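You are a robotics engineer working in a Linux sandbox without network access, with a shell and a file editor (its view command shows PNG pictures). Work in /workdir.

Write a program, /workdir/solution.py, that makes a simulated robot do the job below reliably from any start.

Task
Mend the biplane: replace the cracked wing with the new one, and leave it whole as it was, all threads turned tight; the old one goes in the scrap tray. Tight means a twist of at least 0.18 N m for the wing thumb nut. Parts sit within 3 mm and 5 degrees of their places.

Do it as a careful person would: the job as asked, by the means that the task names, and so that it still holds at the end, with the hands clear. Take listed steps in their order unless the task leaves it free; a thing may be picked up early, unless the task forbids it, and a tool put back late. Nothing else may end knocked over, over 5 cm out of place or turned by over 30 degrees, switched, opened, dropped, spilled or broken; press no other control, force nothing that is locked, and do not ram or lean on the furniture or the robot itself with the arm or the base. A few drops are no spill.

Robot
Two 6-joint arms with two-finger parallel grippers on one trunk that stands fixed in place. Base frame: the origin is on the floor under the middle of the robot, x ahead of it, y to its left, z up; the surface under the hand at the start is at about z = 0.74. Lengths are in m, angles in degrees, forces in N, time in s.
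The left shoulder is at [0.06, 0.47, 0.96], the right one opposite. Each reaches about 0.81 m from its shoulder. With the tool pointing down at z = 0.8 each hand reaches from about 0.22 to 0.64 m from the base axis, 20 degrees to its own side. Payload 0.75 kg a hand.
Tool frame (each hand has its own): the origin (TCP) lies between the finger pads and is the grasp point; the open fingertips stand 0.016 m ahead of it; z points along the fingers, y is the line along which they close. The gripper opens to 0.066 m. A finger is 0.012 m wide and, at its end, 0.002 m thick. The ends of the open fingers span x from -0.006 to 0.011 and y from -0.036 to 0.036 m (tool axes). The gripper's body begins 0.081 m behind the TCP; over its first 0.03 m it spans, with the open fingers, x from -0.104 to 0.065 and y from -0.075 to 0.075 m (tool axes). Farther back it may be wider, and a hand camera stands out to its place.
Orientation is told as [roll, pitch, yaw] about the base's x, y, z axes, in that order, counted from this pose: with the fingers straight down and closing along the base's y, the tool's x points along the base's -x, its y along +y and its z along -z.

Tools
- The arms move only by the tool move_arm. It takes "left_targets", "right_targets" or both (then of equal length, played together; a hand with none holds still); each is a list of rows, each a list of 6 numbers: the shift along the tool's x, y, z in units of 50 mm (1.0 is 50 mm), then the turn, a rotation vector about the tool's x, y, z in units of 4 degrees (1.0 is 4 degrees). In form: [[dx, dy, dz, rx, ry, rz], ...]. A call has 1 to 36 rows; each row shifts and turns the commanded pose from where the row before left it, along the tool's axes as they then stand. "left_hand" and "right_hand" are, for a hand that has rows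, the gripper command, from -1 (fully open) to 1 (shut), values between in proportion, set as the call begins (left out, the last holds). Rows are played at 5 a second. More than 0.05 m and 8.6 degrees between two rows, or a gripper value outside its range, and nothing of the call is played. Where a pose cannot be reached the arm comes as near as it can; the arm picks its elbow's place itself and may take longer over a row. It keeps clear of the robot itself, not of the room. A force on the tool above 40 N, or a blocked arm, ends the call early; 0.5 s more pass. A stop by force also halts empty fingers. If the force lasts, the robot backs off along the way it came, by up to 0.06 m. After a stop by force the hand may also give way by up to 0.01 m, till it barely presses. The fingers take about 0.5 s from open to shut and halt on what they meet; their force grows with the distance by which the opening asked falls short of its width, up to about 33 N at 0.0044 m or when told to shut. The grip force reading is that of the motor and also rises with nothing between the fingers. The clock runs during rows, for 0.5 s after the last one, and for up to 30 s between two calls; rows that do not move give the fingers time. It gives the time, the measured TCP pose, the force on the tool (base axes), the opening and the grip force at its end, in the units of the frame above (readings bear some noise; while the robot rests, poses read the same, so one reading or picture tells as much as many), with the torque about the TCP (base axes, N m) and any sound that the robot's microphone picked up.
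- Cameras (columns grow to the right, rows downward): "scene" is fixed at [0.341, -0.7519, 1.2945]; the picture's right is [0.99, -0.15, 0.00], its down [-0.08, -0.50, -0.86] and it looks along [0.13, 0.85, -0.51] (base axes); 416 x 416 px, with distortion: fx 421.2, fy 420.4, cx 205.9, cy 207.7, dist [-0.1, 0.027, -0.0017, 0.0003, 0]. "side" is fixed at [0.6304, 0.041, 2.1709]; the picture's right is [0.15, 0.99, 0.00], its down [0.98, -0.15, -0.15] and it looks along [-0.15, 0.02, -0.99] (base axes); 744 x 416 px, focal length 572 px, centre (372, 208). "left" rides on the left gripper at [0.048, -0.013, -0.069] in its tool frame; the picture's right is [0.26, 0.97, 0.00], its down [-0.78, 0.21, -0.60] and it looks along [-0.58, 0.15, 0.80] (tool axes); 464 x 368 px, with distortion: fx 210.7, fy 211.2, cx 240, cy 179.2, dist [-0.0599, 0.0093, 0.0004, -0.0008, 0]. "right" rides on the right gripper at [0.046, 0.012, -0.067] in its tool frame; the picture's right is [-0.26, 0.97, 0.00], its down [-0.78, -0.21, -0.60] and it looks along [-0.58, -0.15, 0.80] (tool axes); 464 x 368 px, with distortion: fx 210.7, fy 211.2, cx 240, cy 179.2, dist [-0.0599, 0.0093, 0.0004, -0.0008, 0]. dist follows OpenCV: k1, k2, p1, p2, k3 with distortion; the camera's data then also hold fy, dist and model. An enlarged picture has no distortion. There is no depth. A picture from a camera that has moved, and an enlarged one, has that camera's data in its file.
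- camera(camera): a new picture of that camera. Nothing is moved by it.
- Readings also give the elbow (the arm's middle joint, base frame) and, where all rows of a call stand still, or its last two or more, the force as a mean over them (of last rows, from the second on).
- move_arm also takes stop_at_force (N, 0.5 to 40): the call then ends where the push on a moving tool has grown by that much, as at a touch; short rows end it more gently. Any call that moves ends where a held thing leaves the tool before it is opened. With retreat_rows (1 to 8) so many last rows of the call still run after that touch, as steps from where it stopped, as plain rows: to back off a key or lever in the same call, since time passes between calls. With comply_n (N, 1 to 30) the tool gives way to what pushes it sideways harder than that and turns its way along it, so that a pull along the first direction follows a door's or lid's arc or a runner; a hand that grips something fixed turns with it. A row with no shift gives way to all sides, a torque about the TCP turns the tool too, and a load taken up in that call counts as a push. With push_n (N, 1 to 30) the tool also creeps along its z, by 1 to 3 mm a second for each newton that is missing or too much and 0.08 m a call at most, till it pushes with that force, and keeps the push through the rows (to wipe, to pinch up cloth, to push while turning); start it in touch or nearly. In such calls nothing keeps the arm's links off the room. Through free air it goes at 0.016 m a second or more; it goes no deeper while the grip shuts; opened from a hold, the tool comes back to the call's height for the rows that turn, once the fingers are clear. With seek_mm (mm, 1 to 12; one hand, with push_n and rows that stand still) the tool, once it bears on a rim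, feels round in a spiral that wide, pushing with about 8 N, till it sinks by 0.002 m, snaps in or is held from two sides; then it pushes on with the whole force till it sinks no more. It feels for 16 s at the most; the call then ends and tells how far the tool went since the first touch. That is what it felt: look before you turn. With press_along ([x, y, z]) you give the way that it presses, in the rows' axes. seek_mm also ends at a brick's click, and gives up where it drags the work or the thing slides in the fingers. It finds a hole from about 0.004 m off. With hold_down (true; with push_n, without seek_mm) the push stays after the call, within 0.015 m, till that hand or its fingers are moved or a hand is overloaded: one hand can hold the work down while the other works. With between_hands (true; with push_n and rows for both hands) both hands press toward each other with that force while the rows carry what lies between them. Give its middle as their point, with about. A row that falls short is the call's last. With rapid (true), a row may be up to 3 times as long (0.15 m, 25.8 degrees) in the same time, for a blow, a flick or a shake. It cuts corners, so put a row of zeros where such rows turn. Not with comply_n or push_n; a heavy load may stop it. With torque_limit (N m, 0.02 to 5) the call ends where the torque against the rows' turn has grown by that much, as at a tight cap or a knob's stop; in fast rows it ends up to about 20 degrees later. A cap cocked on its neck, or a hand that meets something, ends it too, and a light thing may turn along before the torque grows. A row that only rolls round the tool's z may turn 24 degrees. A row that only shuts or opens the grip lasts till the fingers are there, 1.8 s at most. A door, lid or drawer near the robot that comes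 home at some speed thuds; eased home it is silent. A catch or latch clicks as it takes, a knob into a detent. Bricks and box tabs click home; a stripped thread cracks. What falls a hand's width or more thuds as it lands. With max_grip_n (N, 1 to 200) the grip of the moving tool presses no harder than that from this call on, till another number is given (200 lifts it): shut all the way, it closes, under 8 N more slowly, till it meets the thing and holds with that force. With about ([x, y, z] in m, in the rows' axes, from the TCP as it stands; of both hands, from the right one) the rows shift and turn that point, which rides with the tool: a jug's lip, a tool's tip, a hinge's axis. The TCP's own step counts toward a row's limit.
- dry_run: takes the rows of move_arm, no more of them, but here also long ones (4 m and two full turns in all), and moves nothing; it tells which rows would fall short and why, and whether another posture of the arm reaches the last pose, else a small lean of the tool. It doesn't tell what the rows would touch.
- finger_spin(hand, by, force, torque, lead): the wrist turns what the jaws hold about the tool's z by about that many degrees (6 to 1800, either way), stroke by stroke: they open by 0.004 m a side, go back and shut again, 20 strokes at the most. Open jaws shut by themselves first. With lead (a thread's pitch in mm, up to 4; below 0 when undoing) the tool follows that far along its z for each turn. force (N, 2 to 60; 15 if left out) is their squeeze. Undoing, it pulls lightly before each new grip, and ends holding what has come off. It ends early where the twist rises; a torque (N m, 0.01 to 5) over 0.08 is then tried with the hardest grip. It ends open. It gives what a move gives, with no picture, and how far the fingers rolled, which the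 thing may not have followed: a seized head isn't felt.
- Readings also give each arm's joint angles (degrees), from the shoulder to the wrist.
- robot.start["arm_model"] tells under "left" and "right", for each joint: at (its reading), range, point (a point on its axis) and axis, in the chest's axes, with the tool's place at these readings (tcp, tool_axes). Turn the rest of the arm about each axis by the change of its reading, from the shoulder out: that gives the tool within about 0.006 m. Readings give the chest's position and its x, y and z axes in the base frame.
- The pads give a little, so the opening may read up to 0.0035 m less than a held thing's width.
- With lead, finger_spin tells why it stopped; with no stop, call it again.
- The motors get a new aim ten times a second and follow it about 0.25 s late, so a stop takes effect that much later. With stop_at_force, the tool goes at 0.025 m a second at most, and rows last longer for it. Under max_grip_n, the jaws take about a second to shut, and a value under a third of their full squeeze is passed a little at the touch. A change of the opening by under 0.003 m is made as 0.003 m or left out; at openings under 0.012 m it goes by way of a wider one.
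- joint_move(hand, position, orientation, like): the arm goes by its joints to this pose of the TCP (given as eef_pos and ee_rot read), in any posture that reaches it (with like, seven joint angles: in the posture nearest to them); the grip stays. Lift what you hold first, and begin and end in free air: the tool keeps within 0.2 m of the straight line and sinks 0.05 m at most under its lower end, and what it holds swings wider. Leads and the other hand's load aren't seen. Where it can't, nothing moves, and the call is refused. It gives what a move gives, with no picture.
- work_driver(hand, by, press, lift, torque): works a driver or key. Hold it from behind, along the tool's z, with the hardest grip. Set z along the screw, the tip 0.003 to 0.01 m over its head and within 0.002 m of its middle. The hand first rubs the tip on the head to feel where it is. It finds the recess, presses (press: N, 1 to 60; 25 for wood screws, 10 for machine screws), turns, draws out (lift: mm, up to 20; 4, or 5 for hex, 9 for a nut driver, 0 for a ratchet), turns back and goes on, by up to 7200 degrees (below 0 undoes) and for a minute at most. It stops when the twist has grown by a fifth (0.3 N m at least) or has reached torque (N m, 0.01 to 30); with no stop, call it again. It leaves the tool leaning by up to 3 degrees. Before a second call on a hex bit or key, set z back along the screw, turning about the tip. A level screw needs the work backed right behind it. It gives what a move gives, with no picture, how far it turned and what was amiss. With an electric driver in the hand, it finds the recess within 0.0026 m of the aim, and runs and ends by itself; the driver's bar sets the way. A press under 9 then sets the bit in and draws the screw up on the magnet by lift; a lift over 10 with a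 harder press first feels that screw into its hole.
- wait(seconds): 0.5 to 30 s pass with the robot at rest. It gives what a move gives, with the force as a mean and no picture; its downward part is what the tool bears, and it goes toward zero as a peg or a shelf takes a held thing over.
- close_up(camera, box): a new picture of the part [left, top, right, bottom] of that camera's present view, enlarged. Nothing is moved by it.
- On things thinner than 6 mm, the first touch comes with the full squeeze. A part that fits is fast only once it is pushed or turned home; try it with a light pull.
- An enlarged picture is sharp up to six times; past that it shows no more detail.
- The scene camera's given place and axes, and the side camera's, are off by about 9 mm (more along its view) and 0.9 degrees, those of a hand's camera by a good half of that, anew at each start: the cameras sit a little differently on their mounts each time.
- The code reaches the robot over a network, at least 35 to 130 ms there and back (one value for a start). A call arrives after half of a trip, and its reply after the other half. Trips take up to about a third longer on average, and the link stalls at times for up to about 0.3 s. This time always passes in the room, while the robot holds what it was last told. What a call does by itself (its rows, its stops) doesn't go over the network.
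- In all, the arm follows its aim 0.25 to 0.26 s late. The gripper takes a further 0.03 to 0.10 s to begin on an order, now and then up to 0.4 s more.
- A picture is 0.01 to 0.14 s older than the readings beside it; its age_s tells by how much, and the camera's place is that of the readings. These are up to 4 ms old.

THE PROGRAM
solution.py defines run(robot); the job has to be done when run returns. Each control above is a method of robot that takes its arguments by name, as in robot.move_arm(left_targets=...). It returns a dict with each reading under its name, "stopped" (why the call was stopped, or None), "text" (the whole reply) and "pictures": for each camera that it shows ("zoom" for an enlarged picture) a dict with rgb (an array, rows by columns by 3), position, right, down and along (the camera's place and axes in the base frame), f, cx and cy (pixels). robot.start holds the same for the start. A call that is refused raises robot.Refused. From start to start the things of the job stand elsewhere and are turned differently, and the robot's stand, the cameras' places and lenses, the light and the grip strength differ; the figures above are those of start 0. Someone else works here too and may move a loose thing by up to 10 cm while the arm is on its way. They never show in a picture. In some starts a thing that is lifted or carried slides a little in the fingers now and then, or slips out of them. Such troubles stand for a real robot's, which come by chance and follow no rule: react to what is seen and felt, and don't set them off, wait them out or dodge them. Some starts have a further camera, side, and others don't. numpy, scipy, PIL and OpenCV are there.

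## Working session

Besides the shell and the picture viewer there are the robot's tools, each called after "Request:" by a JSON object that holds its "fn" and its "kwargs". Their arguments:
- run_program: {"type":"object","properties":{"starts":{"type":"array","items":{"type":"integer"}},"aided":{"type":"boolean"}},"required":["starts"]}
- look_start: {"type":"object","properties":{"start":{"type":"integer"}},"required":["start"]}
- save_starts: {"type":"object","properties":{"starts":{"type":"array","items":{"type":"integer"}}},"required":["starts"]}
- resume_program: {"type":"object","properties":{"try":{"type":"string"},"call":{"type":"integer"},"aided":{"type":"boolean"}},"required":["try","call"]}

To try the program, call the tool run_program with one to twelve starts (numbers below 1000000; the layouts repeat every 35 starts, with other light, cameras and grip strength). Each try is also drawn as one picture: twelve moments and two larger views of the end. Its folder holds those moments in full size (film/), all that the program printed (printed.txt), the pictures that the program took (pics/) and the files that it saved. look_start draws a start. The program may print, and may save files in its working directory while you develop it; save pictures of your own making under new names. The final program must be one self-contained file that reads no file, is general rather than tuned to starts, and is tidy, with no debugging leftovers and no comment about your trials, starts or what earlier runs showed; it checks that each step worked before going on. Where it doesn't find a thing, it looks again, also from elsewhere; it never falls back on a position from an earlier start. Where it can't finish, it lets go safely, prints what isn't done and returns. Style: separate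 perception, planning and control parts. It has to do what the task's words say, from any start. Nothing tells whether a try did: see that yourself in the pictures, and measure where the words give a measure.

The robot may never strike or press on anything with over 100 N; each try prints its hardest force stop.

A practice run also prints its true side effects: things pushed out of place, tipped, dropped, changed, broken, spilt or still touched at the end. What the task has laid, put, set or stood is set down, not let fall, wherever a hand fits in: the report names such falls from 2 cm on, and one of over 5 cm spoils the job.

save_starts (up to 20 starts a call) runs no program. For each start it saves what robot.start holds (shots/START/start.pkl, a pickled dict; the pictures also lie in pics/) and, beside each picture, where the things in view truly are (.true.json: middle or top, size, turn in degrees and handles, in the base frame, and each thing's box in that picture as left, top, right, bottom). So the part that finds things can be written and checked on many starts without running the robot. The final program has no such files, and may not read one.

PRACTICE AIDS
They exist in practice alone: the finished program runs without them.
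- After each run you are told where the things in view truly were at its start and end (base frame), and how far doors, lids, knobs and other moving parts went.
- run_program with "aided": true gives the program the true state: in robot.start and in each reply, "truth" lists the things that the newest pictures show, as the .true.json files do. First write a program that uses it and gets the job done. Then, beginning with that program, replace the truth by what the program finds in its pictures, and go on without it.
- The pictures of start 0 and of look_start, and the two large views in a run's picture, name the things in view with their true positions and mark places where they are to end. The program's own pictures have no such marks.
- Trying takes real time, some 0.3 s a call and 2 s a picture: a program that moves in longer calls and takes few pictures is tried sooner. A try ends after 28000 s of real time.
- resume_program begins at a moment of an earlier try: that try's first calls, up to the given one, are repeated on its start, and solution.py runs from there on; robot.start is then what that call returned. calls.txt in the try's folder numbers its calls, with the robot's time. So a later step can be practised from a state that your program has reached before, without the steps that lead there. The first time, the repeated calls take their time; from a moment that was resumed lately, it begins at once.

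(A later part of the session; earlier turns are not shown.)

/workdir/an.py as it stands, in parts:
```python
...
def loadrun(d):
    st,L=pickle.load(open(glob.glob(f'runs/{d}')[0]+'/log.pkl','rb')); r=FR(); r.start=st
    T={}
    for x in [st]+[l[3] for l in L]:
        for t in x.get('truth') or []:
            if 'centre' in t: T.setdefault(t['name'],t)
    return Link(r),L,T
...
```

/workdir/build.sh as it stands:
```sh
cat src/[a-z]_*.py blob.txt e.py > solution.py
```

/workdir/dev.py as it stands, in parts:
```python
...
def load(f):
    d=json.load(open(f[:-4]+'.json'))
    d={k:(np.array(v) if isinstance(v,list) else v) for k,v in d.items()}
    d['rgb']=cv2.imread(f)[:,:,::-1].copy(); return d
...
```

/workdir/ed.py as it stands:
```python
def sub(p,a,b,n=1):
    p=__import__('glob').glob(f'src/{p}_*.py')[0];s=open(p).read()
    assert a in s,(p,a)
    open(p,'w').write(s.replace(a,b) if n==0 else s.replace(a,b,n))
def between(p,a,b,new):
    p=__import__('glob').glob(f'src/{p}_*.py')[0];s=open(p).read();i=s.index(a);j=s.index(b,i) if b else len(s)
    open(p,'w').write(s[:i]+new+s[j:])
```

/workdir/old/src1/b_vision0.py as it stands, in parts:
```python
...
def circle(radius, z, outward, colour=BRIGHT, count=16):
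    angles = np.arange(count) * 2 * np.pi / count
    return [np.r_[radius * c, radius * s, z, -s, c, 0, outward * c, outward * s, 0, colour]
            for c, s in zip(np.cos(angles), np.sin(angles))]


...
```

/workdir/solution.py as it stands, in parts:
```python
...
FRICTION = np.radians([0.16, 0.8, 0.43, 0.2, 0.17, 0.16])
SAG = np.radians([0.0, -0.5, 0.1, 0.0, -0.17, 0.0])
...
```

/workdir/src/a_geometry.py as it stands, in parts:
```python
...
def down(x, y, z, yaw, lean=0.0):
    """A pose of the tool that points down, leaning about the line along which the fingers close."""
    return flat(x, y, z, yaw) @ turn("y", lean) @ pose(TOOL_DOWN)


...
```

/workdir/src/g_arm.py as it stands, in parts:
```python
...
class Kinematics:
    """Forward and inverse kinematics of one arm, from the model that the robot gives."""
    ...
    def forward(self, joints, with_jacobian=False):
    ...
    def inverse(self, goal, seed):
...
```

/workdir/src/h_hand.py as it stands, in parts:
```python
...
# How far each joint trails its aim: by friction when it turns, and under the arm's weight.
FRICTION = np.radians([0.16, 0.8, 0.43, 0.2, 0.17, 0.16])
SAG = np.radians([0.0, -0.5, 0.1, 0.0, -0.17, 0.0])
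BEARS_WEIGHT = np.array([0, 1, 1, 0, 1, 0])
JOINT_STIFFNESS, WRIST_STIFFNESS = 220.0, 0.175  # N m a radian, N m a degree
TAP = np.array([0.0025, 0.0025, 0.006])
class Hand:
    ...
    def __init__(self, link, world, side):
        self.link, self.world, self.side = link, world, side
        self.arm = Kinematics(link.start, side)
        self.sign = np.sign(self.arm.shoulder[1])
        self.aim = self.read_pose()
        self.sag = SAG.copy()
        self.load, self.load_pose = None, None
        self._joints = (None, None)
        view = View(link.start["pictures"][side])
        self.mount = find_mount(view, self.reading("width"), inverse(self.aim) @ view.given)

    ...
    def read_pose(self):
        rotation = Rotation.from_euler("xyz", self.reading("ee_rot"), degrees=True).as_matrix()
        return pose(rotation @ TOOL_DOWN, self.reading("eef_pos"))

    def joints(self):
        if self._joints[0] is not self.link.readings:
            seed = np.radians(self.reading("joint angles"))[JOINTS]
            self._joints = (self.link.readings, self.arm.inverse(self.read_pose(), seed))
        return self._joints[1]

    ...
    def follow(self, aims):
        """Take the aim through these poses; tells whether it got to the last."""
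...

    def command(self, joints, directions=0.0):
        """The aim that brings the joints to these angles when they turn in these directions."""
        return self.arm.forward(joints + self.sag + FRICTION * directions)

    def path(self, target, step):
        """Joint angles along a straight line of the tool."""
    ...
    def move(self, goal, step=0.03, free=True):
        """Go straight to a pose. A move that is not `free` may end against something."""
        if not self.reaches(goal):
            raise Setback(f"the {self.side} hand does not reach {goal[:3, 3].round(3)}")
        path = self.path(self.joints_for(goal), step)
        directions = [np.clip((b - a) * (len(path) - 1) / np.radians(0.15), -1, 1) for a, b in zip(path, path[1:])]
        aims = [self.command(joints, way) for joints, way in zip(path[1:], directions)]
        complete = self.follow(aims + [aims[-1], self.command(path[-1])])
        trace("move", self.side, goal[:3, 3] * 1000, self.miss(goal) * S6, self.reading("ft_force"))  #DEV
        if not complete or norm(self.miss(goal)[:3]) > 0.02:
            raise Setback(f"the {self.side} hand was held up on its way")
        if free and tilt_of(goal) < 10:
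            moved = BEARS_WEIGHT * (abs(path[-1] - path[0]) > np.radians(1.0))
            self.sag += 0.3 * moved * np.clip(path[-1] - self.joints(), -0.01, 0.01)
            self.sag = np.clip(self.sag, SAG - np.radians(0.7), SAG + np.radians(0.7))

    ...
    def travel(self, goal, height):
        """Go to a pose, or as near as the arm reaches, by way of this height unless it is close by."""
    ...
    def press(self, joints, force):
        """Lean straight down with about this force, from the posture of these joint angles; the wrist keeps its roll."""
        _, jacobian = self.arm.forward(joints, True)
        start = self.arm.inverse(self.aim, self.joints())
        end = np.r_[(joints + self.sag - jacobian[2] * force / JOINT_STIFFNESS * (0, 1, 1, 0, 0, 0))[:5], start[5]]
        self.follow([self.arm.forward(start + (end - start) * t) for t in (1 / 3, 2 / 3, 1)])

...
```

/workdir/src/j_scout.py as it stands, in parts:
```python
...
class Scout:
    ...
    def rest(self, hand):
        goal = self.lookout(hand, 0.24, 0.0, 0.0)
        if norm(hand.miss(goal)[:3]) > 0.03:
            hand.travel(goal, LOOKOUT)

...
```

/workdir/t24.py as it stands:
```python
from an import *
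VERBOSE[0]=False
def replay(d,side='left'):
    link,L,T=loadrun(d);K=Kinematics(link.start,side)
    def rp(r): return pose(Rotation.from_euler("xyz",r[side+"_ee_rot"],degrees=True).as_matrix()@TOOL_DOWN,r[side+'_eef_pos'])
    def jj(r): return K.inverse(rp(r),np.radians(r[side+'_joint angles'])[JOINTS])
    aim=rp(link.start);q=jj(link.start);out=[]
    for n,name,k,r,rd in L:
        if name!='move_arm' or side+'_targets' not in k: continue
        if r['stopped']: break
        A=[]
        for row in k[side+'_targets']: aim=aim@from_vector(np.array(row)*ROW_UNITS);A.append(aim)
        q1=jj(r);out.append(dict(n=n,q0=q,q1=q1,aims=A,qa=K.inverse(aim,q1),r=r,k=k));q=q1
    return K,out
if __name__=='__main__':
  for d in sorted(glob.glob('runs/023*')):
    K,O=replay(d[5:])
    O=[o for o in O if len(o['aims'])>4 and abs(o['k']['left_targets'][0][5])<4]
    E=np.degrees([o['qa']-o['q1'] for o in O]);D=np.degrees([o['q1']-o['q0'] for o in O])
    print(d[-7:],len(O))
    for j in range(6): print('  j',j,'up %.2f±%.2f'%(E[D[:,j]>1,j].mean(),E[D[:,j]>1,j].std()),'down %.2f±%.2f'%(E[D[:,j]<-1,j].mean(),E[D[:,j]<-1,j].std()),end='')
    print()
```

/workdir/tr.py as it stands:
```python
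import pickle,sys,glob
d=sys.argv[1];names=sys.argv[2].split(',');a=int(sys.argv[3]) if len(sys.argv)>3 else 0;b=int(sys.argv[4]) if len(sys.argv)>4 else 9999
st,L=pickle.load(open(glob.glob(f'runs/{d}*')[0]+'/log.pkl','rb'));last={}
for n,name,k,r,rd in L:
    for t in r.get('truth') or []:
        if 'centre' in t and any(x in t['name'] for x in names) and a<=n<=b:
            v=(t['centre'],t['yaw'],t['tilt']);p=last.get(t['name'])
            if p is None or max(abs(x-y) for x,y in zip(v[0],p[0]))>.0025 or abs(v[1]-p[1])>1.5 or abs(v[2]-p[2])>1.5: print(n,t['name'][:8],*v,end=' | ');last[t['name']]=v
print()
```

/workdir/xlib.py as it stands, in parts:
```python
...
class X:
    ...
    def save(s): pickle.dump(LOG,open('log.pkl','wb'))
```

View /workdir/tmp/a.png

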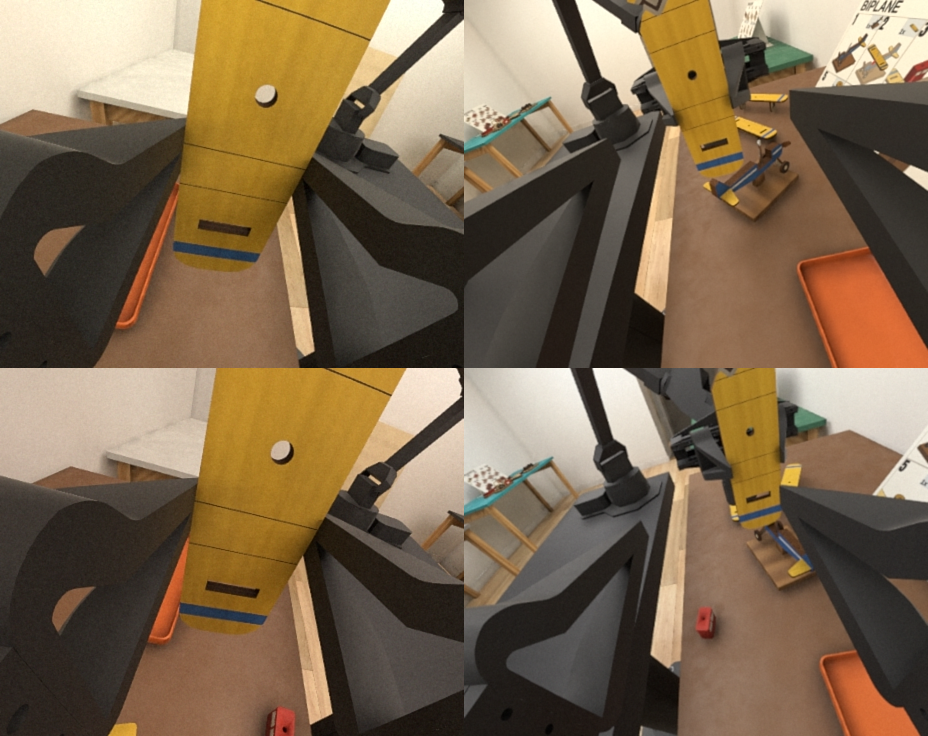

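```bash
cd /workdir && sed -n '/===== 6/,$p' runs/023_start53/out.txt | grep -v -E "update| move " | sed -n '4,52p' | cut -c1-140; python3 tr.py 023_start53 "new wing" 225 330;  grep -h -E "PROBE (hover|blocked|caught)| dip " runs/023_start5[14]/out.txt | cut -c1-100
```

```text
211 load new wing 176 0.97 [ 1.38 -0.31  0.62  1.06 -0.25 -0.23]
215 load new wing 172 0.95 [0.03 0.07 0.02 0.22 0.08 0.16]
217 load new wing 173 0.94 [ 0.01  0.03 -0.04 -0.    0.09 -0.  ]
219 load new wing 173 0.94 [-0.01  0.01  0.03  0.03 -0.02  0.02]
223 RESYNC [-2.37 -0.66  0.33 -0.09  0.36 -0.55]
233 servo FAILED [ 0.32 -0.02 -2.39 -0.21 -0.13  1.54]
234 load new wing 176 0.95 [ 0.07  0.1  -0.02 -0.11  0.2   0.08]
237 RESYNC [ 0.    0.32 -1.95 -0.04 -0.05  0.88]
248 servo FAILED [ 2.25 -4.4   2.98  0.01  0.11  0.12]
249 load new wing 174 0.95 [ -1.74  -0.02   6.15   0.18 -10.48   0.14]
255 RESYNC [ 1.49 -1.93  1.78 -0.46  0.02 -0.26]
263 servo FAILED [ 0.68 -1.07  1.98  0.26  0.34  0.22]
264 load new wing 174 0.93 [-0.03  0.03  0.48 -0.02 -0.59 -0.08]
267 RESYNC [-0.68 -0.14 -3.06  0.29 -0.11  0.21]
271 servo 7 [-0.11  0.26  1.42  0.07  0.13  0.04]
272 PROBE hover new wing off [-0.6  0.5] z [0.858, 0.865] yaw 0.0 tilt 0 plane [0.404, 0.027, 0.799] -150.0 0
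274 load new wing 174 0.94 [-1.17 -0.04  4.46  0.32 -7.41  0.04]
274 dip new wing [0. 0. 0. 0. 0. 0.] 0.1 [-2.6, 2.9, 2.5]
276 load new wing 173 0.93 [ 0.23 -0.02  0.13  0.12 -0.12  0.03]
276 dip new wing [0. 0. 0. 0. 0. 0.] 7.3 [1.5, -0.8, 3.8]
278 load new wing 145 0.78 [ 0.15  0.59  3.61 -0.19 -5.26  1.03]
278 seat new wing 13.8 [-4.4, 6.5, 12.5]
280 load new wing 139 0.7 [ 0.38  0.71  0.75 -0.6  -0.58  1.12]
280 seat new wing 13.3 [-11.0, 13.7, 18.2]
281 PROBE caught new wing off [ 0.2 -0. ] z [0.81, 0.818] yaw 2.0 tilt 1 plane [0.405, 0.026, 0.799] -150.0 0
283 load new wing 146 0.74 [-0.13  0.11 -0.13 -0.47  0.16 -0.09]
288 RESYNC [-0.62  0.12  3.45  0.16  0.49 -0.61]
297 servo FAILED [-0.54  0.61 -3.09  0.02  0.1   0.17]
298 load new wing 145 0.76 [-0.25 -0.06  0.12  0.01 -0.2  -0.07]
301 RESYNC [-0.98  1.34 -5.04 -0.04 -0.14  0.19]
312 servo FAILED [-0.06 -0.27  0.41  0.14  0.6  -0.56]
313 load new wing 140 0.69 [ 0.22 -0.05  0.02  0.12  0.1  -0.03]
314 PROBE hover new wing off [0.2 0.8] z [0.822, 0.83] yaw 0.0 tilt 1 plane [0.407, 0.026, 0.799] -149.0 0
316 load new wing 143 0.72 [ 0.06 -0.   -0.02 -0.26  0.07  0.04]
316 dip new wing [0. 0. 0. 0. 0. 0.] 7.1 [1.5, 0.1, 3.5]
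318 load new wing 133 0.61 [ 0.33  0.19  0.24  0.09 -0.15  0.38]
318 seat new wing 12.5 [-2.9, 6.1, 19.9]
320 load new wing 136 0.62 [ 0.32 -0.01  0.07  0.22 -0.01  0.08]
320 seat new wing 12.5 [-4.6, 8.4, 20.4]
320 Traceback (most recent call last):
  File "solution.py", line 1872, in run
    experiment(job)
    ~~~~~~~~~~^^^^^
  File "solution.py", line 1877, in experiment
    job.run()
    ~~~~~~~^^
  File "solution.py", line 1809, in run
    self.attempt(step)
    ~~~~~~~~~~~~^^^^^^
225 new wing [0.389, 0.054, 0.865] -151.0 1 | 227 new wing [0.388, 0.056, 0.862] -151.0 0 | 233 new wing [0.388, 0.055, 0.865] -152.0 0 | 238 new wing [0.388, 0.056, 0.862] -150.0 0 | 241 new wing [0.385, 0.057, 0.862] -150.0 1 | 244 new wing [0.385, 0.06, 0.86] -150.0 3 | 245 new wing [0.384, 0.061, 0.86] -150.0 7 | 246 new wing [0.383, 0.061, 0.86] -150.0 10 | 248 new wing [0.384, 0.059, 0.866] -150.0 11 | 250 new wing [0.388, 0.057, 0.863] -150.0 0 | 254 new wing [0.386, 0.058, 0.86] -150.0 1 | 256 new wing [0.387, 0.056, 0.865] -150.0 1 | 259 new wing [0.388, 0.056, 0.861] -150.0 1 | 265 new wing [0.389, 0.056, 0.864] -150.0 1 | 268 new wing [0.389, 0.055, 0.861] -150.0 1 | 273 new wing [0.388, 0.055, 0.86] -150.0 8 | 275 new wing [0.388, 0.056, 0.853] -150.0 8 | 277 new wing [0.387, 0.055, 0.814] -149.0 5 | 279 new wing [0.388, 0.055, 0.814] -148.0 1 | 282 new wing [0.388, 0.055, 0.825] -150.0 1 | 284 new wing [0.39, 0.053, 0.829] -150.0 1 | 285 new wing [0.389, 0.054, 0.826] -150.0 1 | 288 new wing [0.389, 0.055, 0.823] -150.0 1 | 289 new wing [0.389, 0.055, 0.829] -150.0 0 | 301 new wing [0.391, 0.052, 0.831] -150.0 0 | 302 new wing [0.391, 0.053, 0.823] -149.0 0 | 310 new wing [0.39, 0.054, 0.826] -149.0 1 | 315 new wing [0.389, 0.055, 0.816] -149.0 0 | 317 new wing [0.39, 0.053,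 0.814] -147.0 0 | 
247 PROBE hover new wing off [0.3 0.5] z [0.86, 0.866] yaw 0.0 tilt 0 plane [0.438, 0.071, 0.799] 17
249 dip new wing [0. 0. 0. 0. 0. 0.] 5.9 [-3.4, 2.7, 1.5]
281 PROBE hover cabin off [-0.7  0.5] z [0.86, 0.896] yaw 0.0 tilt 0 plane [0.437, 0.071, 0.799] 176
283 dip cabin [0. 0. 0. 0. 0. 0.] 6.3 [-5.2, 5.6, 0.4]
335 PROBE hover upper wing off [-1.6 -0.6] z [0.818, 0.867] yaw -1.0 tilt 1 plane [0.437, 0.071, 0.7
337 dip upper wing [0. 0. 0. 0. 0. 0.] 4.6 [-2.6, 3.3, 1.5]
379 PROBE hover thumb nut off [-1.6 -0.6] z [0.859, 0.873] yaw -61.0 tilt 1 plane [0.437, 0.071, 0.7
381 dip thumb nut [0. 0. 0. 0. 0. 0.] 5.2 [-5.8, 4.6, 2.7]
233 PROBE hover new wing off [0.4 0.2] z [0.86, 0.867] yaw 0.0 tilt 0 plane [0.398, 0.021, 0.799] -1
235 dip new wing [0. 0. 0. 0. 0. 0.] 5.4 [-0.1, 1.2, 3.6]
272 PROBE hover cabin off [ 0.2 -0.8] z [0.858, 0.894] yaw 0.0 tilt 0 plane [0.398, 0.021, 0.799] -1
274 dip cabin [0. 0. 0. 0. 0. 0.] 3.9 [-1.0, 2.3, 3.3]
321 PROBE hover upper wing off [0.4 0.2] z [0.818, 0.867] yaw 1.0 tilt 1 plane [0.398, 0.021, 0.799]
323 dip upper wing [0. 0. 0. 0. 0. 0.] 4.0 [-2.1, 2.5, 1.6]
389 PROBE hover thumb nut off [0.8 0.9] z [0.861, 0.875] yaw -29.0 tilt 1 plane [0.4, 0.025, 0.799] 
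391 dip thumb nut [0. 0. 0. 0. 0. 0.] 5.1 [-4.7, 6.0, 4.2]
```

```bash
cd /workdir && python3 - <<'EOF'
from ed import *
sub('h','''SAG = np.radians([0.0, -0.5, 0.1, 0.0, -0.17, 0.0])
BEARS_WEIGHT = np.array([0, 1, 1, 0, 1, 0])
''','''SAG_SHOULDER, SAG_ELBOW = np.radians([-0.76, -0.62, -0.27]), np.radians([0.0, -0.48, 0.0])
BEARS_WEIGHT = np.array([0, 1, 1, 0, 1, 0])
''')
sub('h','[0.16, 0.8, 0.43, 0.2, 0.17, 0.16]','[0.1, 0.8, 0.43, 0.13, 0.17, 0.16]')
sub('h','''        self.aim = self.read_pose()
        self.sag = SAG.copy()
        self.load, self.load_pose = None, None
        self._joints = (None, None)
''','''        self.load, self.load_pose = None, None
        self._joints, self.trim = (None, None), np.zeros(6)
        self.aim = self.command(self.joints())
''')
sub('h','inverse(self.aim) @ view.given','inverse(self.read_pose()) @ view.given')
sub('h','''    def command(self, joints, directions=0.0):''','''    def sag(self, joints):
        """What the aim needs beyond these joint angles to bear the arm's weight."""
        levers = np.sin(np.cumsum(joints[[1, 2, 4]]))
        return self.trim + (0, SAG_SHOULDER @ levers, SAG_ELBOW @ levers, 0, 0, 0)

    def command(self, joints, directions=0.0):''')
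sub('h','joints + self.sag + FRICTION','joints + self.sag(joints) + FRICTION')
sub('h','(joints + self.sag - jacobian','(joints + self.sag(joints) - jacobian')
sub('h','''            self.sag += 0.3 * moved * np.clip(path[-1] - self.joints(), -0.01, 0.01)
            self.sag = np.clip(self.sag, SAG - np.radians(0.7), SAG + np.radians(0.7))''','''            self.trim = np.clip(self.trim + 0.2 * moved * np.clip(path[-1] - self.joints(), -0.01, 0.01), -0.012, 0.012)''')
EOF
cat > e.py <<'EOF'
def experiment(job):
    h=job.hands[0];job.scout.rest(job.hands[1])
    h.travel(down(.45,.2,.95,20),.95);q0=h.joints().copy();R=[]
    step=np.radians([.08,.16,.12,.1,.1,.1])
    seq=list(range(0,13))+list(range(11,-13,-1))+list(range(-11,1))
    for k in seq:
        h.follow([h.arm.forward(q0+h.sag(q0)+k*step)]);R.append(np.degrees(np.r_[k*step,h.joints()-q0]))
    np.save('stairs.npy',R)
    h.move(down(.45,.2,.95,20));q0=h.joints().copy();R=[]
    for k in [0]+[4*x for x in(1,2,3,4,5,4,3,2,1,0,-1,-2,-3,-4,-5,-4,-3,-2,-1,0)]:
        h.follow([h.arm.forward(q0+h.sag(q0)+k*step)]);R.append(np.degrees(np.r_[k*step,h.joints()-q0]))
    np.save('stairs2.npy',R)
EOF
sh build.sh
```

```text
(no output)
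```

Request:
{"fn": "run_program", "kwargs": {"starts": [53,49], "aided": true}}

```text
start 53: the program ran to its end; ended at 63 s after 73 calls; force stops 0; side effects: none; picture: runs/024_start53/film.png
truly, at the start (base frame, m): biplane fuselage middle [0.405, 0.028, 0.799], turned -149.0 degrees; new wing middle [0.467, 0.301, 0.757], turned -55.0 degrees; red cabin block middle [0.388, 0.057, 0.822], turned -149.0 degrees; upper wing middle [0.388, 0.057, 0.822], turned -149.0 degrees; wing thumb nut middle [0.388, 0.057, 0.852], turned -149.0 degrees; cracked wing middle [0.388, 0.057, 0.801], turned -149.0 degrees; scrap tray top [0.5, -0.25, 0.744], turned -90.0 degrees; wing rest middle [0.467, 0.301, 0.747], turned -55.0 degrees; scrap tray middle [0.5, -0.25, 0.751], turned -90.0 degrees
truly, at the end (base frame, m): biplane fuselage middle [0.405, 0.028, 0.799], turned -149.0 degrees; new wing middle [0.467, 0.301, 0.757], turned -55.0 degrees; red cabin block middle [0.388, 0.057, 0.822], turned -149.0 degrees; upper wing middle [0.388, 0.057, 0.822], turned -149.0 degrees; wing thumb nut middle [0.388, 0.057, 0.852], turned -149.0 degrees; cracked wing middle [0.388, 0.057, 0.801], turned -149.0 degrees; scrap tray top [0.5, -0.25, 0.744], turned -90.0 degrees; wing rest middle [0.467, 0.301, 0.747], turned -55.0 degrees; leaflet middle [0.739, 0.077, 0.873], turned -109.0 degrees; scrap tray middle [0.5, -0.25, 0.751], turned -90.0 degrees

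start 49: the program ran to its end; ended at 65 s after 74 calls; force stops 0; side effects: none; picture: runs/024_start49/film.png
truly, at the start (base frame, m): biplane fuselage middle [0.39, 0.217, 0.799], turned 173.0 degrees; new wing middle [0.612, 0.298, 0.757], turned -101.0 degrees; red cabin block middle [0.394, 0.25, 0.822], turned 173.0 degrees; upper wing middle [0.394, 0.25, 0.822], turned 173.0 degrees; wing thumb nut middle [0.394, 0.25, 0.852], turned 173.0 degrees; cracked wing middle [0.394, 0.25, 0.801], turned 173.0 degrees; scrap tray top [0.5, -0.25, 0.744], turned -90.0 degrees; wing rest middle [0.612, 0.298, 0.747], turned -101.0 degrees; scrap tray middle [0.5, -0.25, 0.751], turned -90.0 degrees
truly, at the end (base frame, m): biplane fuselage middle [0.39, 0.217, 0.799], turned 173.0 degrees; new wing middle [0.612, 0.298, 0.757], turned -101.0 degrees; red cabin block middle [0.394, 0.25, 0.822], turned 173.0 degrees; upper wing middle [0.394, 0.25, 0.822], turned 173.0 degrees; wing thumb nut middle [0.394, 0.25, 0.852], turned 173.0 degrees; cracked wing middle [0.394, 0.25, 0.801], turned 173.0 degrees; scrap tray top [0.5, -0.25, 0.744], turned -90.0 degrees; wing rest middle [0.612, 0.298, 0.747], turned -101.0 degrees; leaflet middle [0.756, -0.072, 0.873], turned -79.0 degrees; scrap tray middle [0.5, -0.25, 0.751], turned -90.0 degrees
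```

```bash
cd /workdir && cat > t29.py <<'EOF'
import numpy as np,cv2,sys
rows=[]
for d in ('024_start53','024_start49'):
    ims=[]
    for j in range(6):
        im=np.full((260,260,3),255,np.uint8)
        for f,c in(('stairs',(0,0,255)),('stairs2',(255,0,0))):
            R=np.load(f'runs/{d}/{f}.npy');s=120/abs(np.load(f'runs/{d}/stairs2.npy')[:,j]).max()
            P=np.c_[130+R[:,j]*s,130-R[:,6+j]*s].astype(np.int32);cv2.polylines(im,[P],False,c)
            for p in P: cv2.circle(im,tuple(map(int,p)),2,c,-1)
        cv2.line(im,(10,250),(250,10),(180,180,180));cv2.putText(im,f'j{j} +-{120/s:.1f}',(3,12),0,.45,(0,0,0));ims.append(im)
    rows.append(np.hstack(ims))
cv2.imwrite('tmp/a.png',np.vstack(rows))
EOF
python3 t29.py
```

```text
(no output)
```

View /workdir/tmp/a.png

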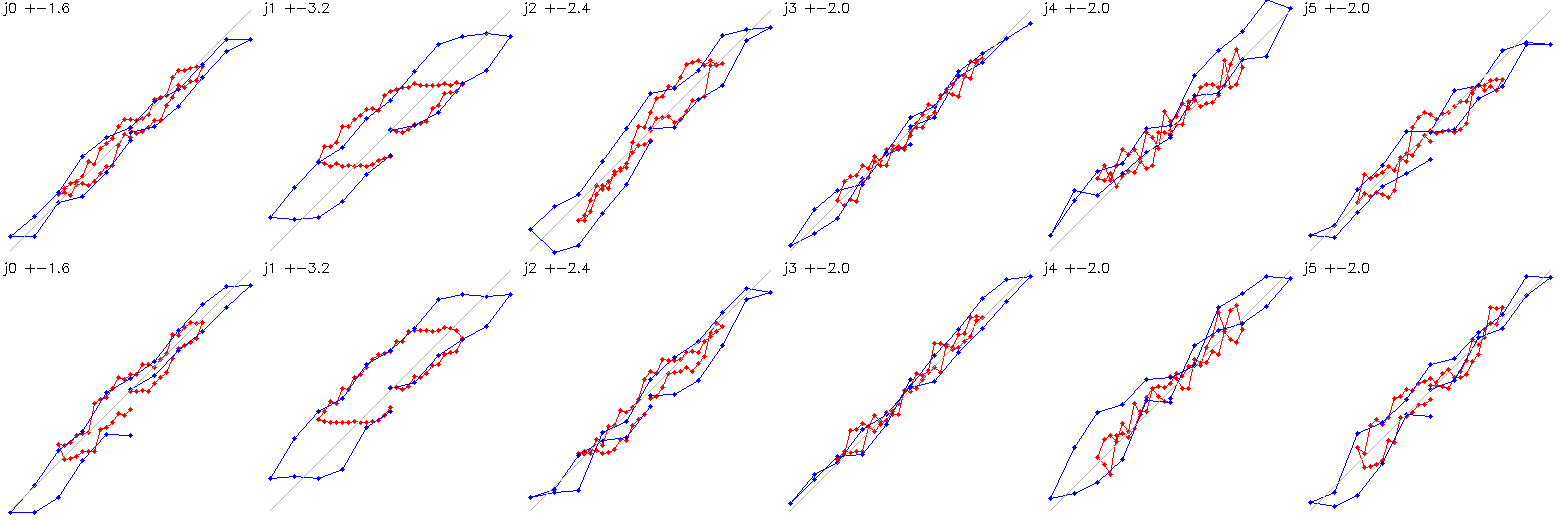

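```bash
cd /workdir && cat > t30.py <<'EOF'
from t24 import *
link,L,T=loadrun('024_start49');K=Kinematics(link.start,'left')
R=np.load('runs/024_start49/stairs.npy');Ls=[l for l in L if l[1]=='move_arm' and len(l[2].get('left_targets',[]))==1][:len(R)]
np.set_printoptions(precision=2,suppress=True,sign=' ')
for r,l in list(zip(R,Ls))[12:38]:
    print(l[3]['time'],(r[6:]-r[:6]),np.array(l[3]['left_joint angles']),l[3]['left_ft_force'])
EOF
python3 t30.py
```

```text
19.9 [-0.06 -0.55 -0.16  0.   -0.19  0.18] [ 35.8  26.    0.   77.9   1.2  80.   56.1] [-2.8, 2.6, 0.8]
20.6 [ 0.01 -0.17 -0.16  0.13  0.31  0.25] [ 35.8  26.2   0.   77.8   1.2  80.4  56.1] [-8.0, 4.9, -1.6]
21.4 [ 0.1   0.03 -0.13  0.2   0.32  0.37] [ 35.8  26.2   0.   77.8   1.2  80.3  56.1] [-3.1, 1.3, -0.2]
22.2 [ 0.11  0.22 -0.1   0.04  0.1  -0.03] [ 35.8  26.2   0.   77.7   0.9  79.9  55.6] [0.1, -0.5, -0.9]
23.0 [ 0.08  0.32 -0.21  0.13  0.5  -0.03] [ 35.7  26.2   0.   77.4   0.9  80.3  55.6] [-1.5, 1.6, -1.1]
23.8 [ 0.17  0.45 -0.07  0.01  0.21  0.14] [ 35.7  26.2   0.   77.4   0.7  79.9  55.6] [-2.8, 2.6, -3.3]
24.5 [ 0.01  0.62  0.03  0.12  0.11 -0.11] [ 35.4  26.2   0.   77.4   0.7  79.7  55.3] [0.2, 0.5, -2.1]
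25.3 [ 0.01  0.79  0.    0.27 -0.1  -0.19] [ 35.3  26.2   0.   77.3   0.7  79.4  55.2] [4.6, -2.2, -1.2]
26.1 [-0.02  0.94  0.11  0.37  0.02 -0.19] [ 35.2  26.2   0.   77.3   0.7  79.4  55.1] [-0.5, -1.0, -3.0]
26.8 [ 0.11  1.07  0.22  0.02  0.1   0.05] [ 35.2  26.1   0.   77.3   0.4  79.4  55.1] [1.2, -1.0, -3.9]
27.6 [ 0.18  0.97  0.36  0.04  0.02  0.07] [ 35.2  25.9   0.   77.2   0.2  79.2  55.1] [4.4, -3.1, -2.7]
28.3 [ 0.12  1.13  0.2   0.17  0.18  0.03] [ 35.1  25.9   0.   77.    0.2  79.2  54.9] [1.3, -0.6, -5.6]
29.1 [ 0.21  1.02  0.37  0.05  0.1   0.19] [ 35.1  25.7   0.   77.    0.1  79.1  54.9] [4.4, -3.5, -2.8]
30.0 [ 0.23  1.13  0.33  0.1   0.15  0.24] [35.1 25.6  0.  76.9 -0.1 79.  54.9] [1.7, -1.7, -3.8]
30.9 [ 0.32  1.27  0.05 -0.02  0.26  0.3 ] [35.1 25.5  0.  76.5 -0.2 79.1 54.9] [3.6, -2.6, -4.3]
31.8 [ 0.26  1.3   0.01 -0.05  0.32  0.29] [34.9 25.4  0.  76.3 -0.3 79.  54.8] [2.4, -1.9, -3.2]
32.6 [ 0.23  1.24  0.02 -0.11  0.27  0.41] [34.8 25.2  0.  76.2 -0.5 78.8 54.7] [4.4, -4.0, -2.9]
33.4 [ 0.27  1.22  0.18 -0.08  0.09  0.38] [34.8 25.1  0.  76.1 -0.6 78.7 54.7] [4.8, -2.2, -3.3]
34.1 [ 0.3   1.29  0.01 -0.09  0.37  0.46] [34.7 24.9  0.  76.  -0.7 78.7 54.6] [2.9, -0.6, -3.3]
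34.9 [-0.    1.14  0.1   0.1   0.01  0.25] [34.4 24.6  0.  75.9 -0.6 78.3 54.3] [6.2, -4.2, -1.7]
35.8 [ 0.06  1.33 -0.15  0.24  0.23  0.22] [34.3 24.6  0.  75.6 -0.6 78.4 54.3] [3.5, -2.7, -2.6]
36.5 [ 0.11  1.09  0.1   0.24  0.05  0.4 ] [34.3 24.3  0.  75.6 -0.7 78.2 54.2] [5.5, -4.8, -2.2]
37.3 [ 0.1   1.29 -0.06  0.32  0.24  0.41] [34.2 24.3  0.  75.4 -0.7 78.2 54.2] [0.1, -1.0, -4.2]
38.1 [ 0.15  1.18  0.09  0.03  0.28  0.04] [34.2 24.1  0.  75.4 -1.1 78.2 53.8] [3.1, -3.3, -4.0]
38.8 [ 0.23  1.14  0.16  0.04  0.07  0.25] [34.2 23.8  0.  75.3 -1.2 77.9 53.7] [5.5, -3.4, -0.5]
39.6 [-0.05  0.93  0.04  0.08 -0.14 -0.18] [34.  23.8  0.  75.3 -1.  77.8 53.5] [4.3, -3.3, -1.5]
```

```bash
cd /workdir && cat > e.py <<'EOF'
def experiment(job):
    h=job.hands[0];job.scout.rest(job.hands[1])
    h.travel(down(.45,.2,.95,20),.95)
    for name,step in (('w',[0,0,0,.1,.1,0]),('b',[.05,0,0,0,0,0]),('s',[0,.3,0,0,0,0])):
        h.move(down(.45,.2,.95,20));q0=h.joints().copy();R=[];step=np.radians(step)
        for k in list(range(0,9))+list(range(7,-9,-1))+[-8,-8,-8]:
            h.follow([h.arm.forward(q0+h.sag(q0)+k*step)]);R.append(np.degrees(np.r_[k*step,h.joints()-q0]))
        np.save(f'stairs{name}.npy',R)
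EOF
sh build.sh
```

```text
(no output)
```

Request:
{"fn": "run_program", "kwargs": {"starts": [53], "aided": true}}

```text
start 53: the program ran to its end; ended at 76 s after 89 calls; force stops 0; side effects: none; picture: runs/025_start53/film.png
truly, at the start (base frame, m): biplane fuselage middle [0.405, 0.028, 0.799], turned -149.0 degrees; new wing middle [0.467, 0.301, 0.757], turned -55.0 degrees; red cabin block middle [0.388, 0.057, 0.822], turned -149.0 degrees; upper wing middle [0.388, 0.057, 0.822], turned -149.0 degrees; wing thumb nut middle [0.388, 0.057, 0.852], turned -149.0 degrees; cracked wing middle [0.388, 0.057, 0.801], turned -149.0 degrees; scrap tray top [0.5, -0.25, 0.744], turned -90.0 degrees; wing rest middle [0.467, 0.301, 0.747], turned -55.0 degrees; scrap tray middle [0.5, -0.25, 0.751], turned -90.0 degrees
truly, at the end (base frame, m): biplane fuselage middle [0.405, 0.028, 0.799], turned -149.0 degrees; new wing middle [0.467, 0.301, 0.757], turned -55.0 degrees; red cabin block middle [0.388, 0.057, 0.822], turned -149.0 degrees; upper wing middle [0.388, 0.057, 0.822], turned -149.0 degrees; wing thumb nut middle [0.388, 0.057, 0.852], turned -149.0 degrees; cracked wing middle [0.388, 0.057, 0.801], turned -149.0 degrees; scrap tray top [0.5, -0.25, 0.744], turned -90.0 degrees; wing rest middle [0.467, 0.301, 0.747], turned -55.0 degrees; leaflet middle [0.739, 0.077, 0.873], turned -109.0 degrees; scrap tray middle [0.5, -0.25, 0.751], turned -90.0 degrees
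```

```bash
cd /workdir && python3 - <<'EOF'
import numpy as np
R=[np.load(f'runs/025_start53/stairs{n}.npy') for n in 'wbs']
for a,b,c in zip(*R): print(' | '.join('%5.2f:'%r[j]+' '.join('%4d'%round(100*v) for v in r[6:]) for r,j in((a,3),(b,0),(c,1))))
EOF
```

```text
 0.00:  -1    1   -4    0    3   -1 |  0.00:   1   -2    3    0   -1    1 |  0.00:   0    0    0    0    0    0
 0.10:  -1    1   -4    0    3   -1 |  0.05:  -1   -1    2    0   -1   -1 |  0.30:   2   -3   12   -2  -23    2
 0.20:  -8   -5    6   25   16  -13 |  0.10:   0    0   -1    0    2    0 |  0.60:   0   -3   12    0  -10    0
 0.30:  -8   -4    2   25   19  -13 |  0.15:  -1    1   -4    0    3   -1 |  0.90:   0    8   11    0  -19    0
 0.40:  -8   -4    2   25   19  -13 |  0.20:  -1    1   -5    0    4   -1 |  1.20:   0   79   11    3   10   -1
 0.50:  -7   -5    2   25   20  -12 |  0.25:   5    3   -6    0    4   -5 |  1.50:  -1   93   11    3   -5   -2
 0.60: -11   -3    1   62   21  -13 |  0.30:   5    2   -7    0    5   -5 |  1.80:  -1  102    4    3   -7   -2
 0.70: -11   -5    5   62   19  -13 |  0.35:   9   -1   -6    0    7   -1 |  2.10:   0  145   18  -19  -16    3
 0.80: -10   -2    4   63   67  -12 |  0.40:  11    1   -9    0    8   -9 |  2.40:   1  205   -3   -1    6   -1
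 0.70: -10   -2    2   63   68  -12 |  0.35:  25    3  -12    0    9   -5 |  2.10:   1  211  -15   -7   20    1
 0.60:  -6   -1    0   55   64   -7 |  0.30:  25   -2   -2   -2  -10  -14 |  1.80:  -1  205   -7   -1   10   -3
 0.50:  -6    0    1   55   62   -7 |  0.25:  26    0   -6   -2   -8  -14 |  1.50:   2  207  -14   -6  -13    1
 0.40:  -8   -6    9   61   52  -10 |  0.20:  26    1   -5   -2  -10  -14 |  1.20:   2  206  -11   -6  -15    2
 0.30:  -6   -6    2   39   19  -13 |  0.15:  25   -2    1   -2  -13  -24 |  0.90:   2  181    1   -8  -15    3
 0.20:  -3   -5    2   31   12   -9 |  0.10:  25   -2    1   -2  -13  -14 |  0.60:   6  172   -2   -5   11    6
 0.10:  -2   -7    5   31   11   -8 |  0.05:  21   -5   17    4  -35  -20 |  0.30:   5  112    7   -9   -2    7
 0.00:  -3   -7    8   31    8   -9 |  0.00:  22   -6   20    4  -36  -19 |  0.00:   4  109    4   -9    4    6
-0.10:  -3   -9   16  -23  -11   -8 | -0.05:  21   -7   23    4  -38  -20 | -0.30:   1   70   -8  -11    4    3
-0.20:  -4   -5   10  -14   -3  -12 | -0.10:  -1   -5   18    4  -35  -21 | -0.60:  -1   68   -8   -8   20    0
-0.30:  -5   -7    9  -33  -25   -8 | -0.15:   0   -7   20    4  -34  -21 | -0.90:  -3   26   -5   -4    1   -2
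-0.40:  -5   -7    9  -33  -25   -8 | -0.20:  -9  -11   23    4  -35  -20 | -1.20:  -2  -24  -15   -7   -2   -1
-0.50:  -5   -7    9  -33  -25   -8 | -0.25: -20   -9   20    4  -33  -21 | -1.50:  -1  -35   -7   -7    1    0
-0.60:  -6   -7   10  -52  -52   -5 | -0.30: -21   -7   16    4  -31  -21 | -1.80:  -1  -87   -7  -11  -12    1
-0.70:  -6   -7   10  -52  -52   -5 | -0.35: -19  -10   20  -23  -14    5 | -2.10:  -1  -87  -11   -8    6    0
-0.80:  -3  -10   13  -61  -57   -1 | -0.40: -21  -13   23  -23  -13   13 | -2.40:   2 -158    0  -15  -12    3
-0.80:  -5  -15   20  -55  -68   -3 | -0.40: -21  -13   23  -23  -13   13 | -2.40:   3 -160    2  -15  -11    4
-0.80:  -5  -14   16  -55  -65   -4 | -0.40: -21  -13   23  -23  -13   13 | -2.40:   2 -162    2  -15  -10    3
-0.80:  -5  -14   15  -55  -64   -4 | -0.40: -21  -12   24  -23  -15   13 | -2.40:   2 -164    3  -15   -9    4
```

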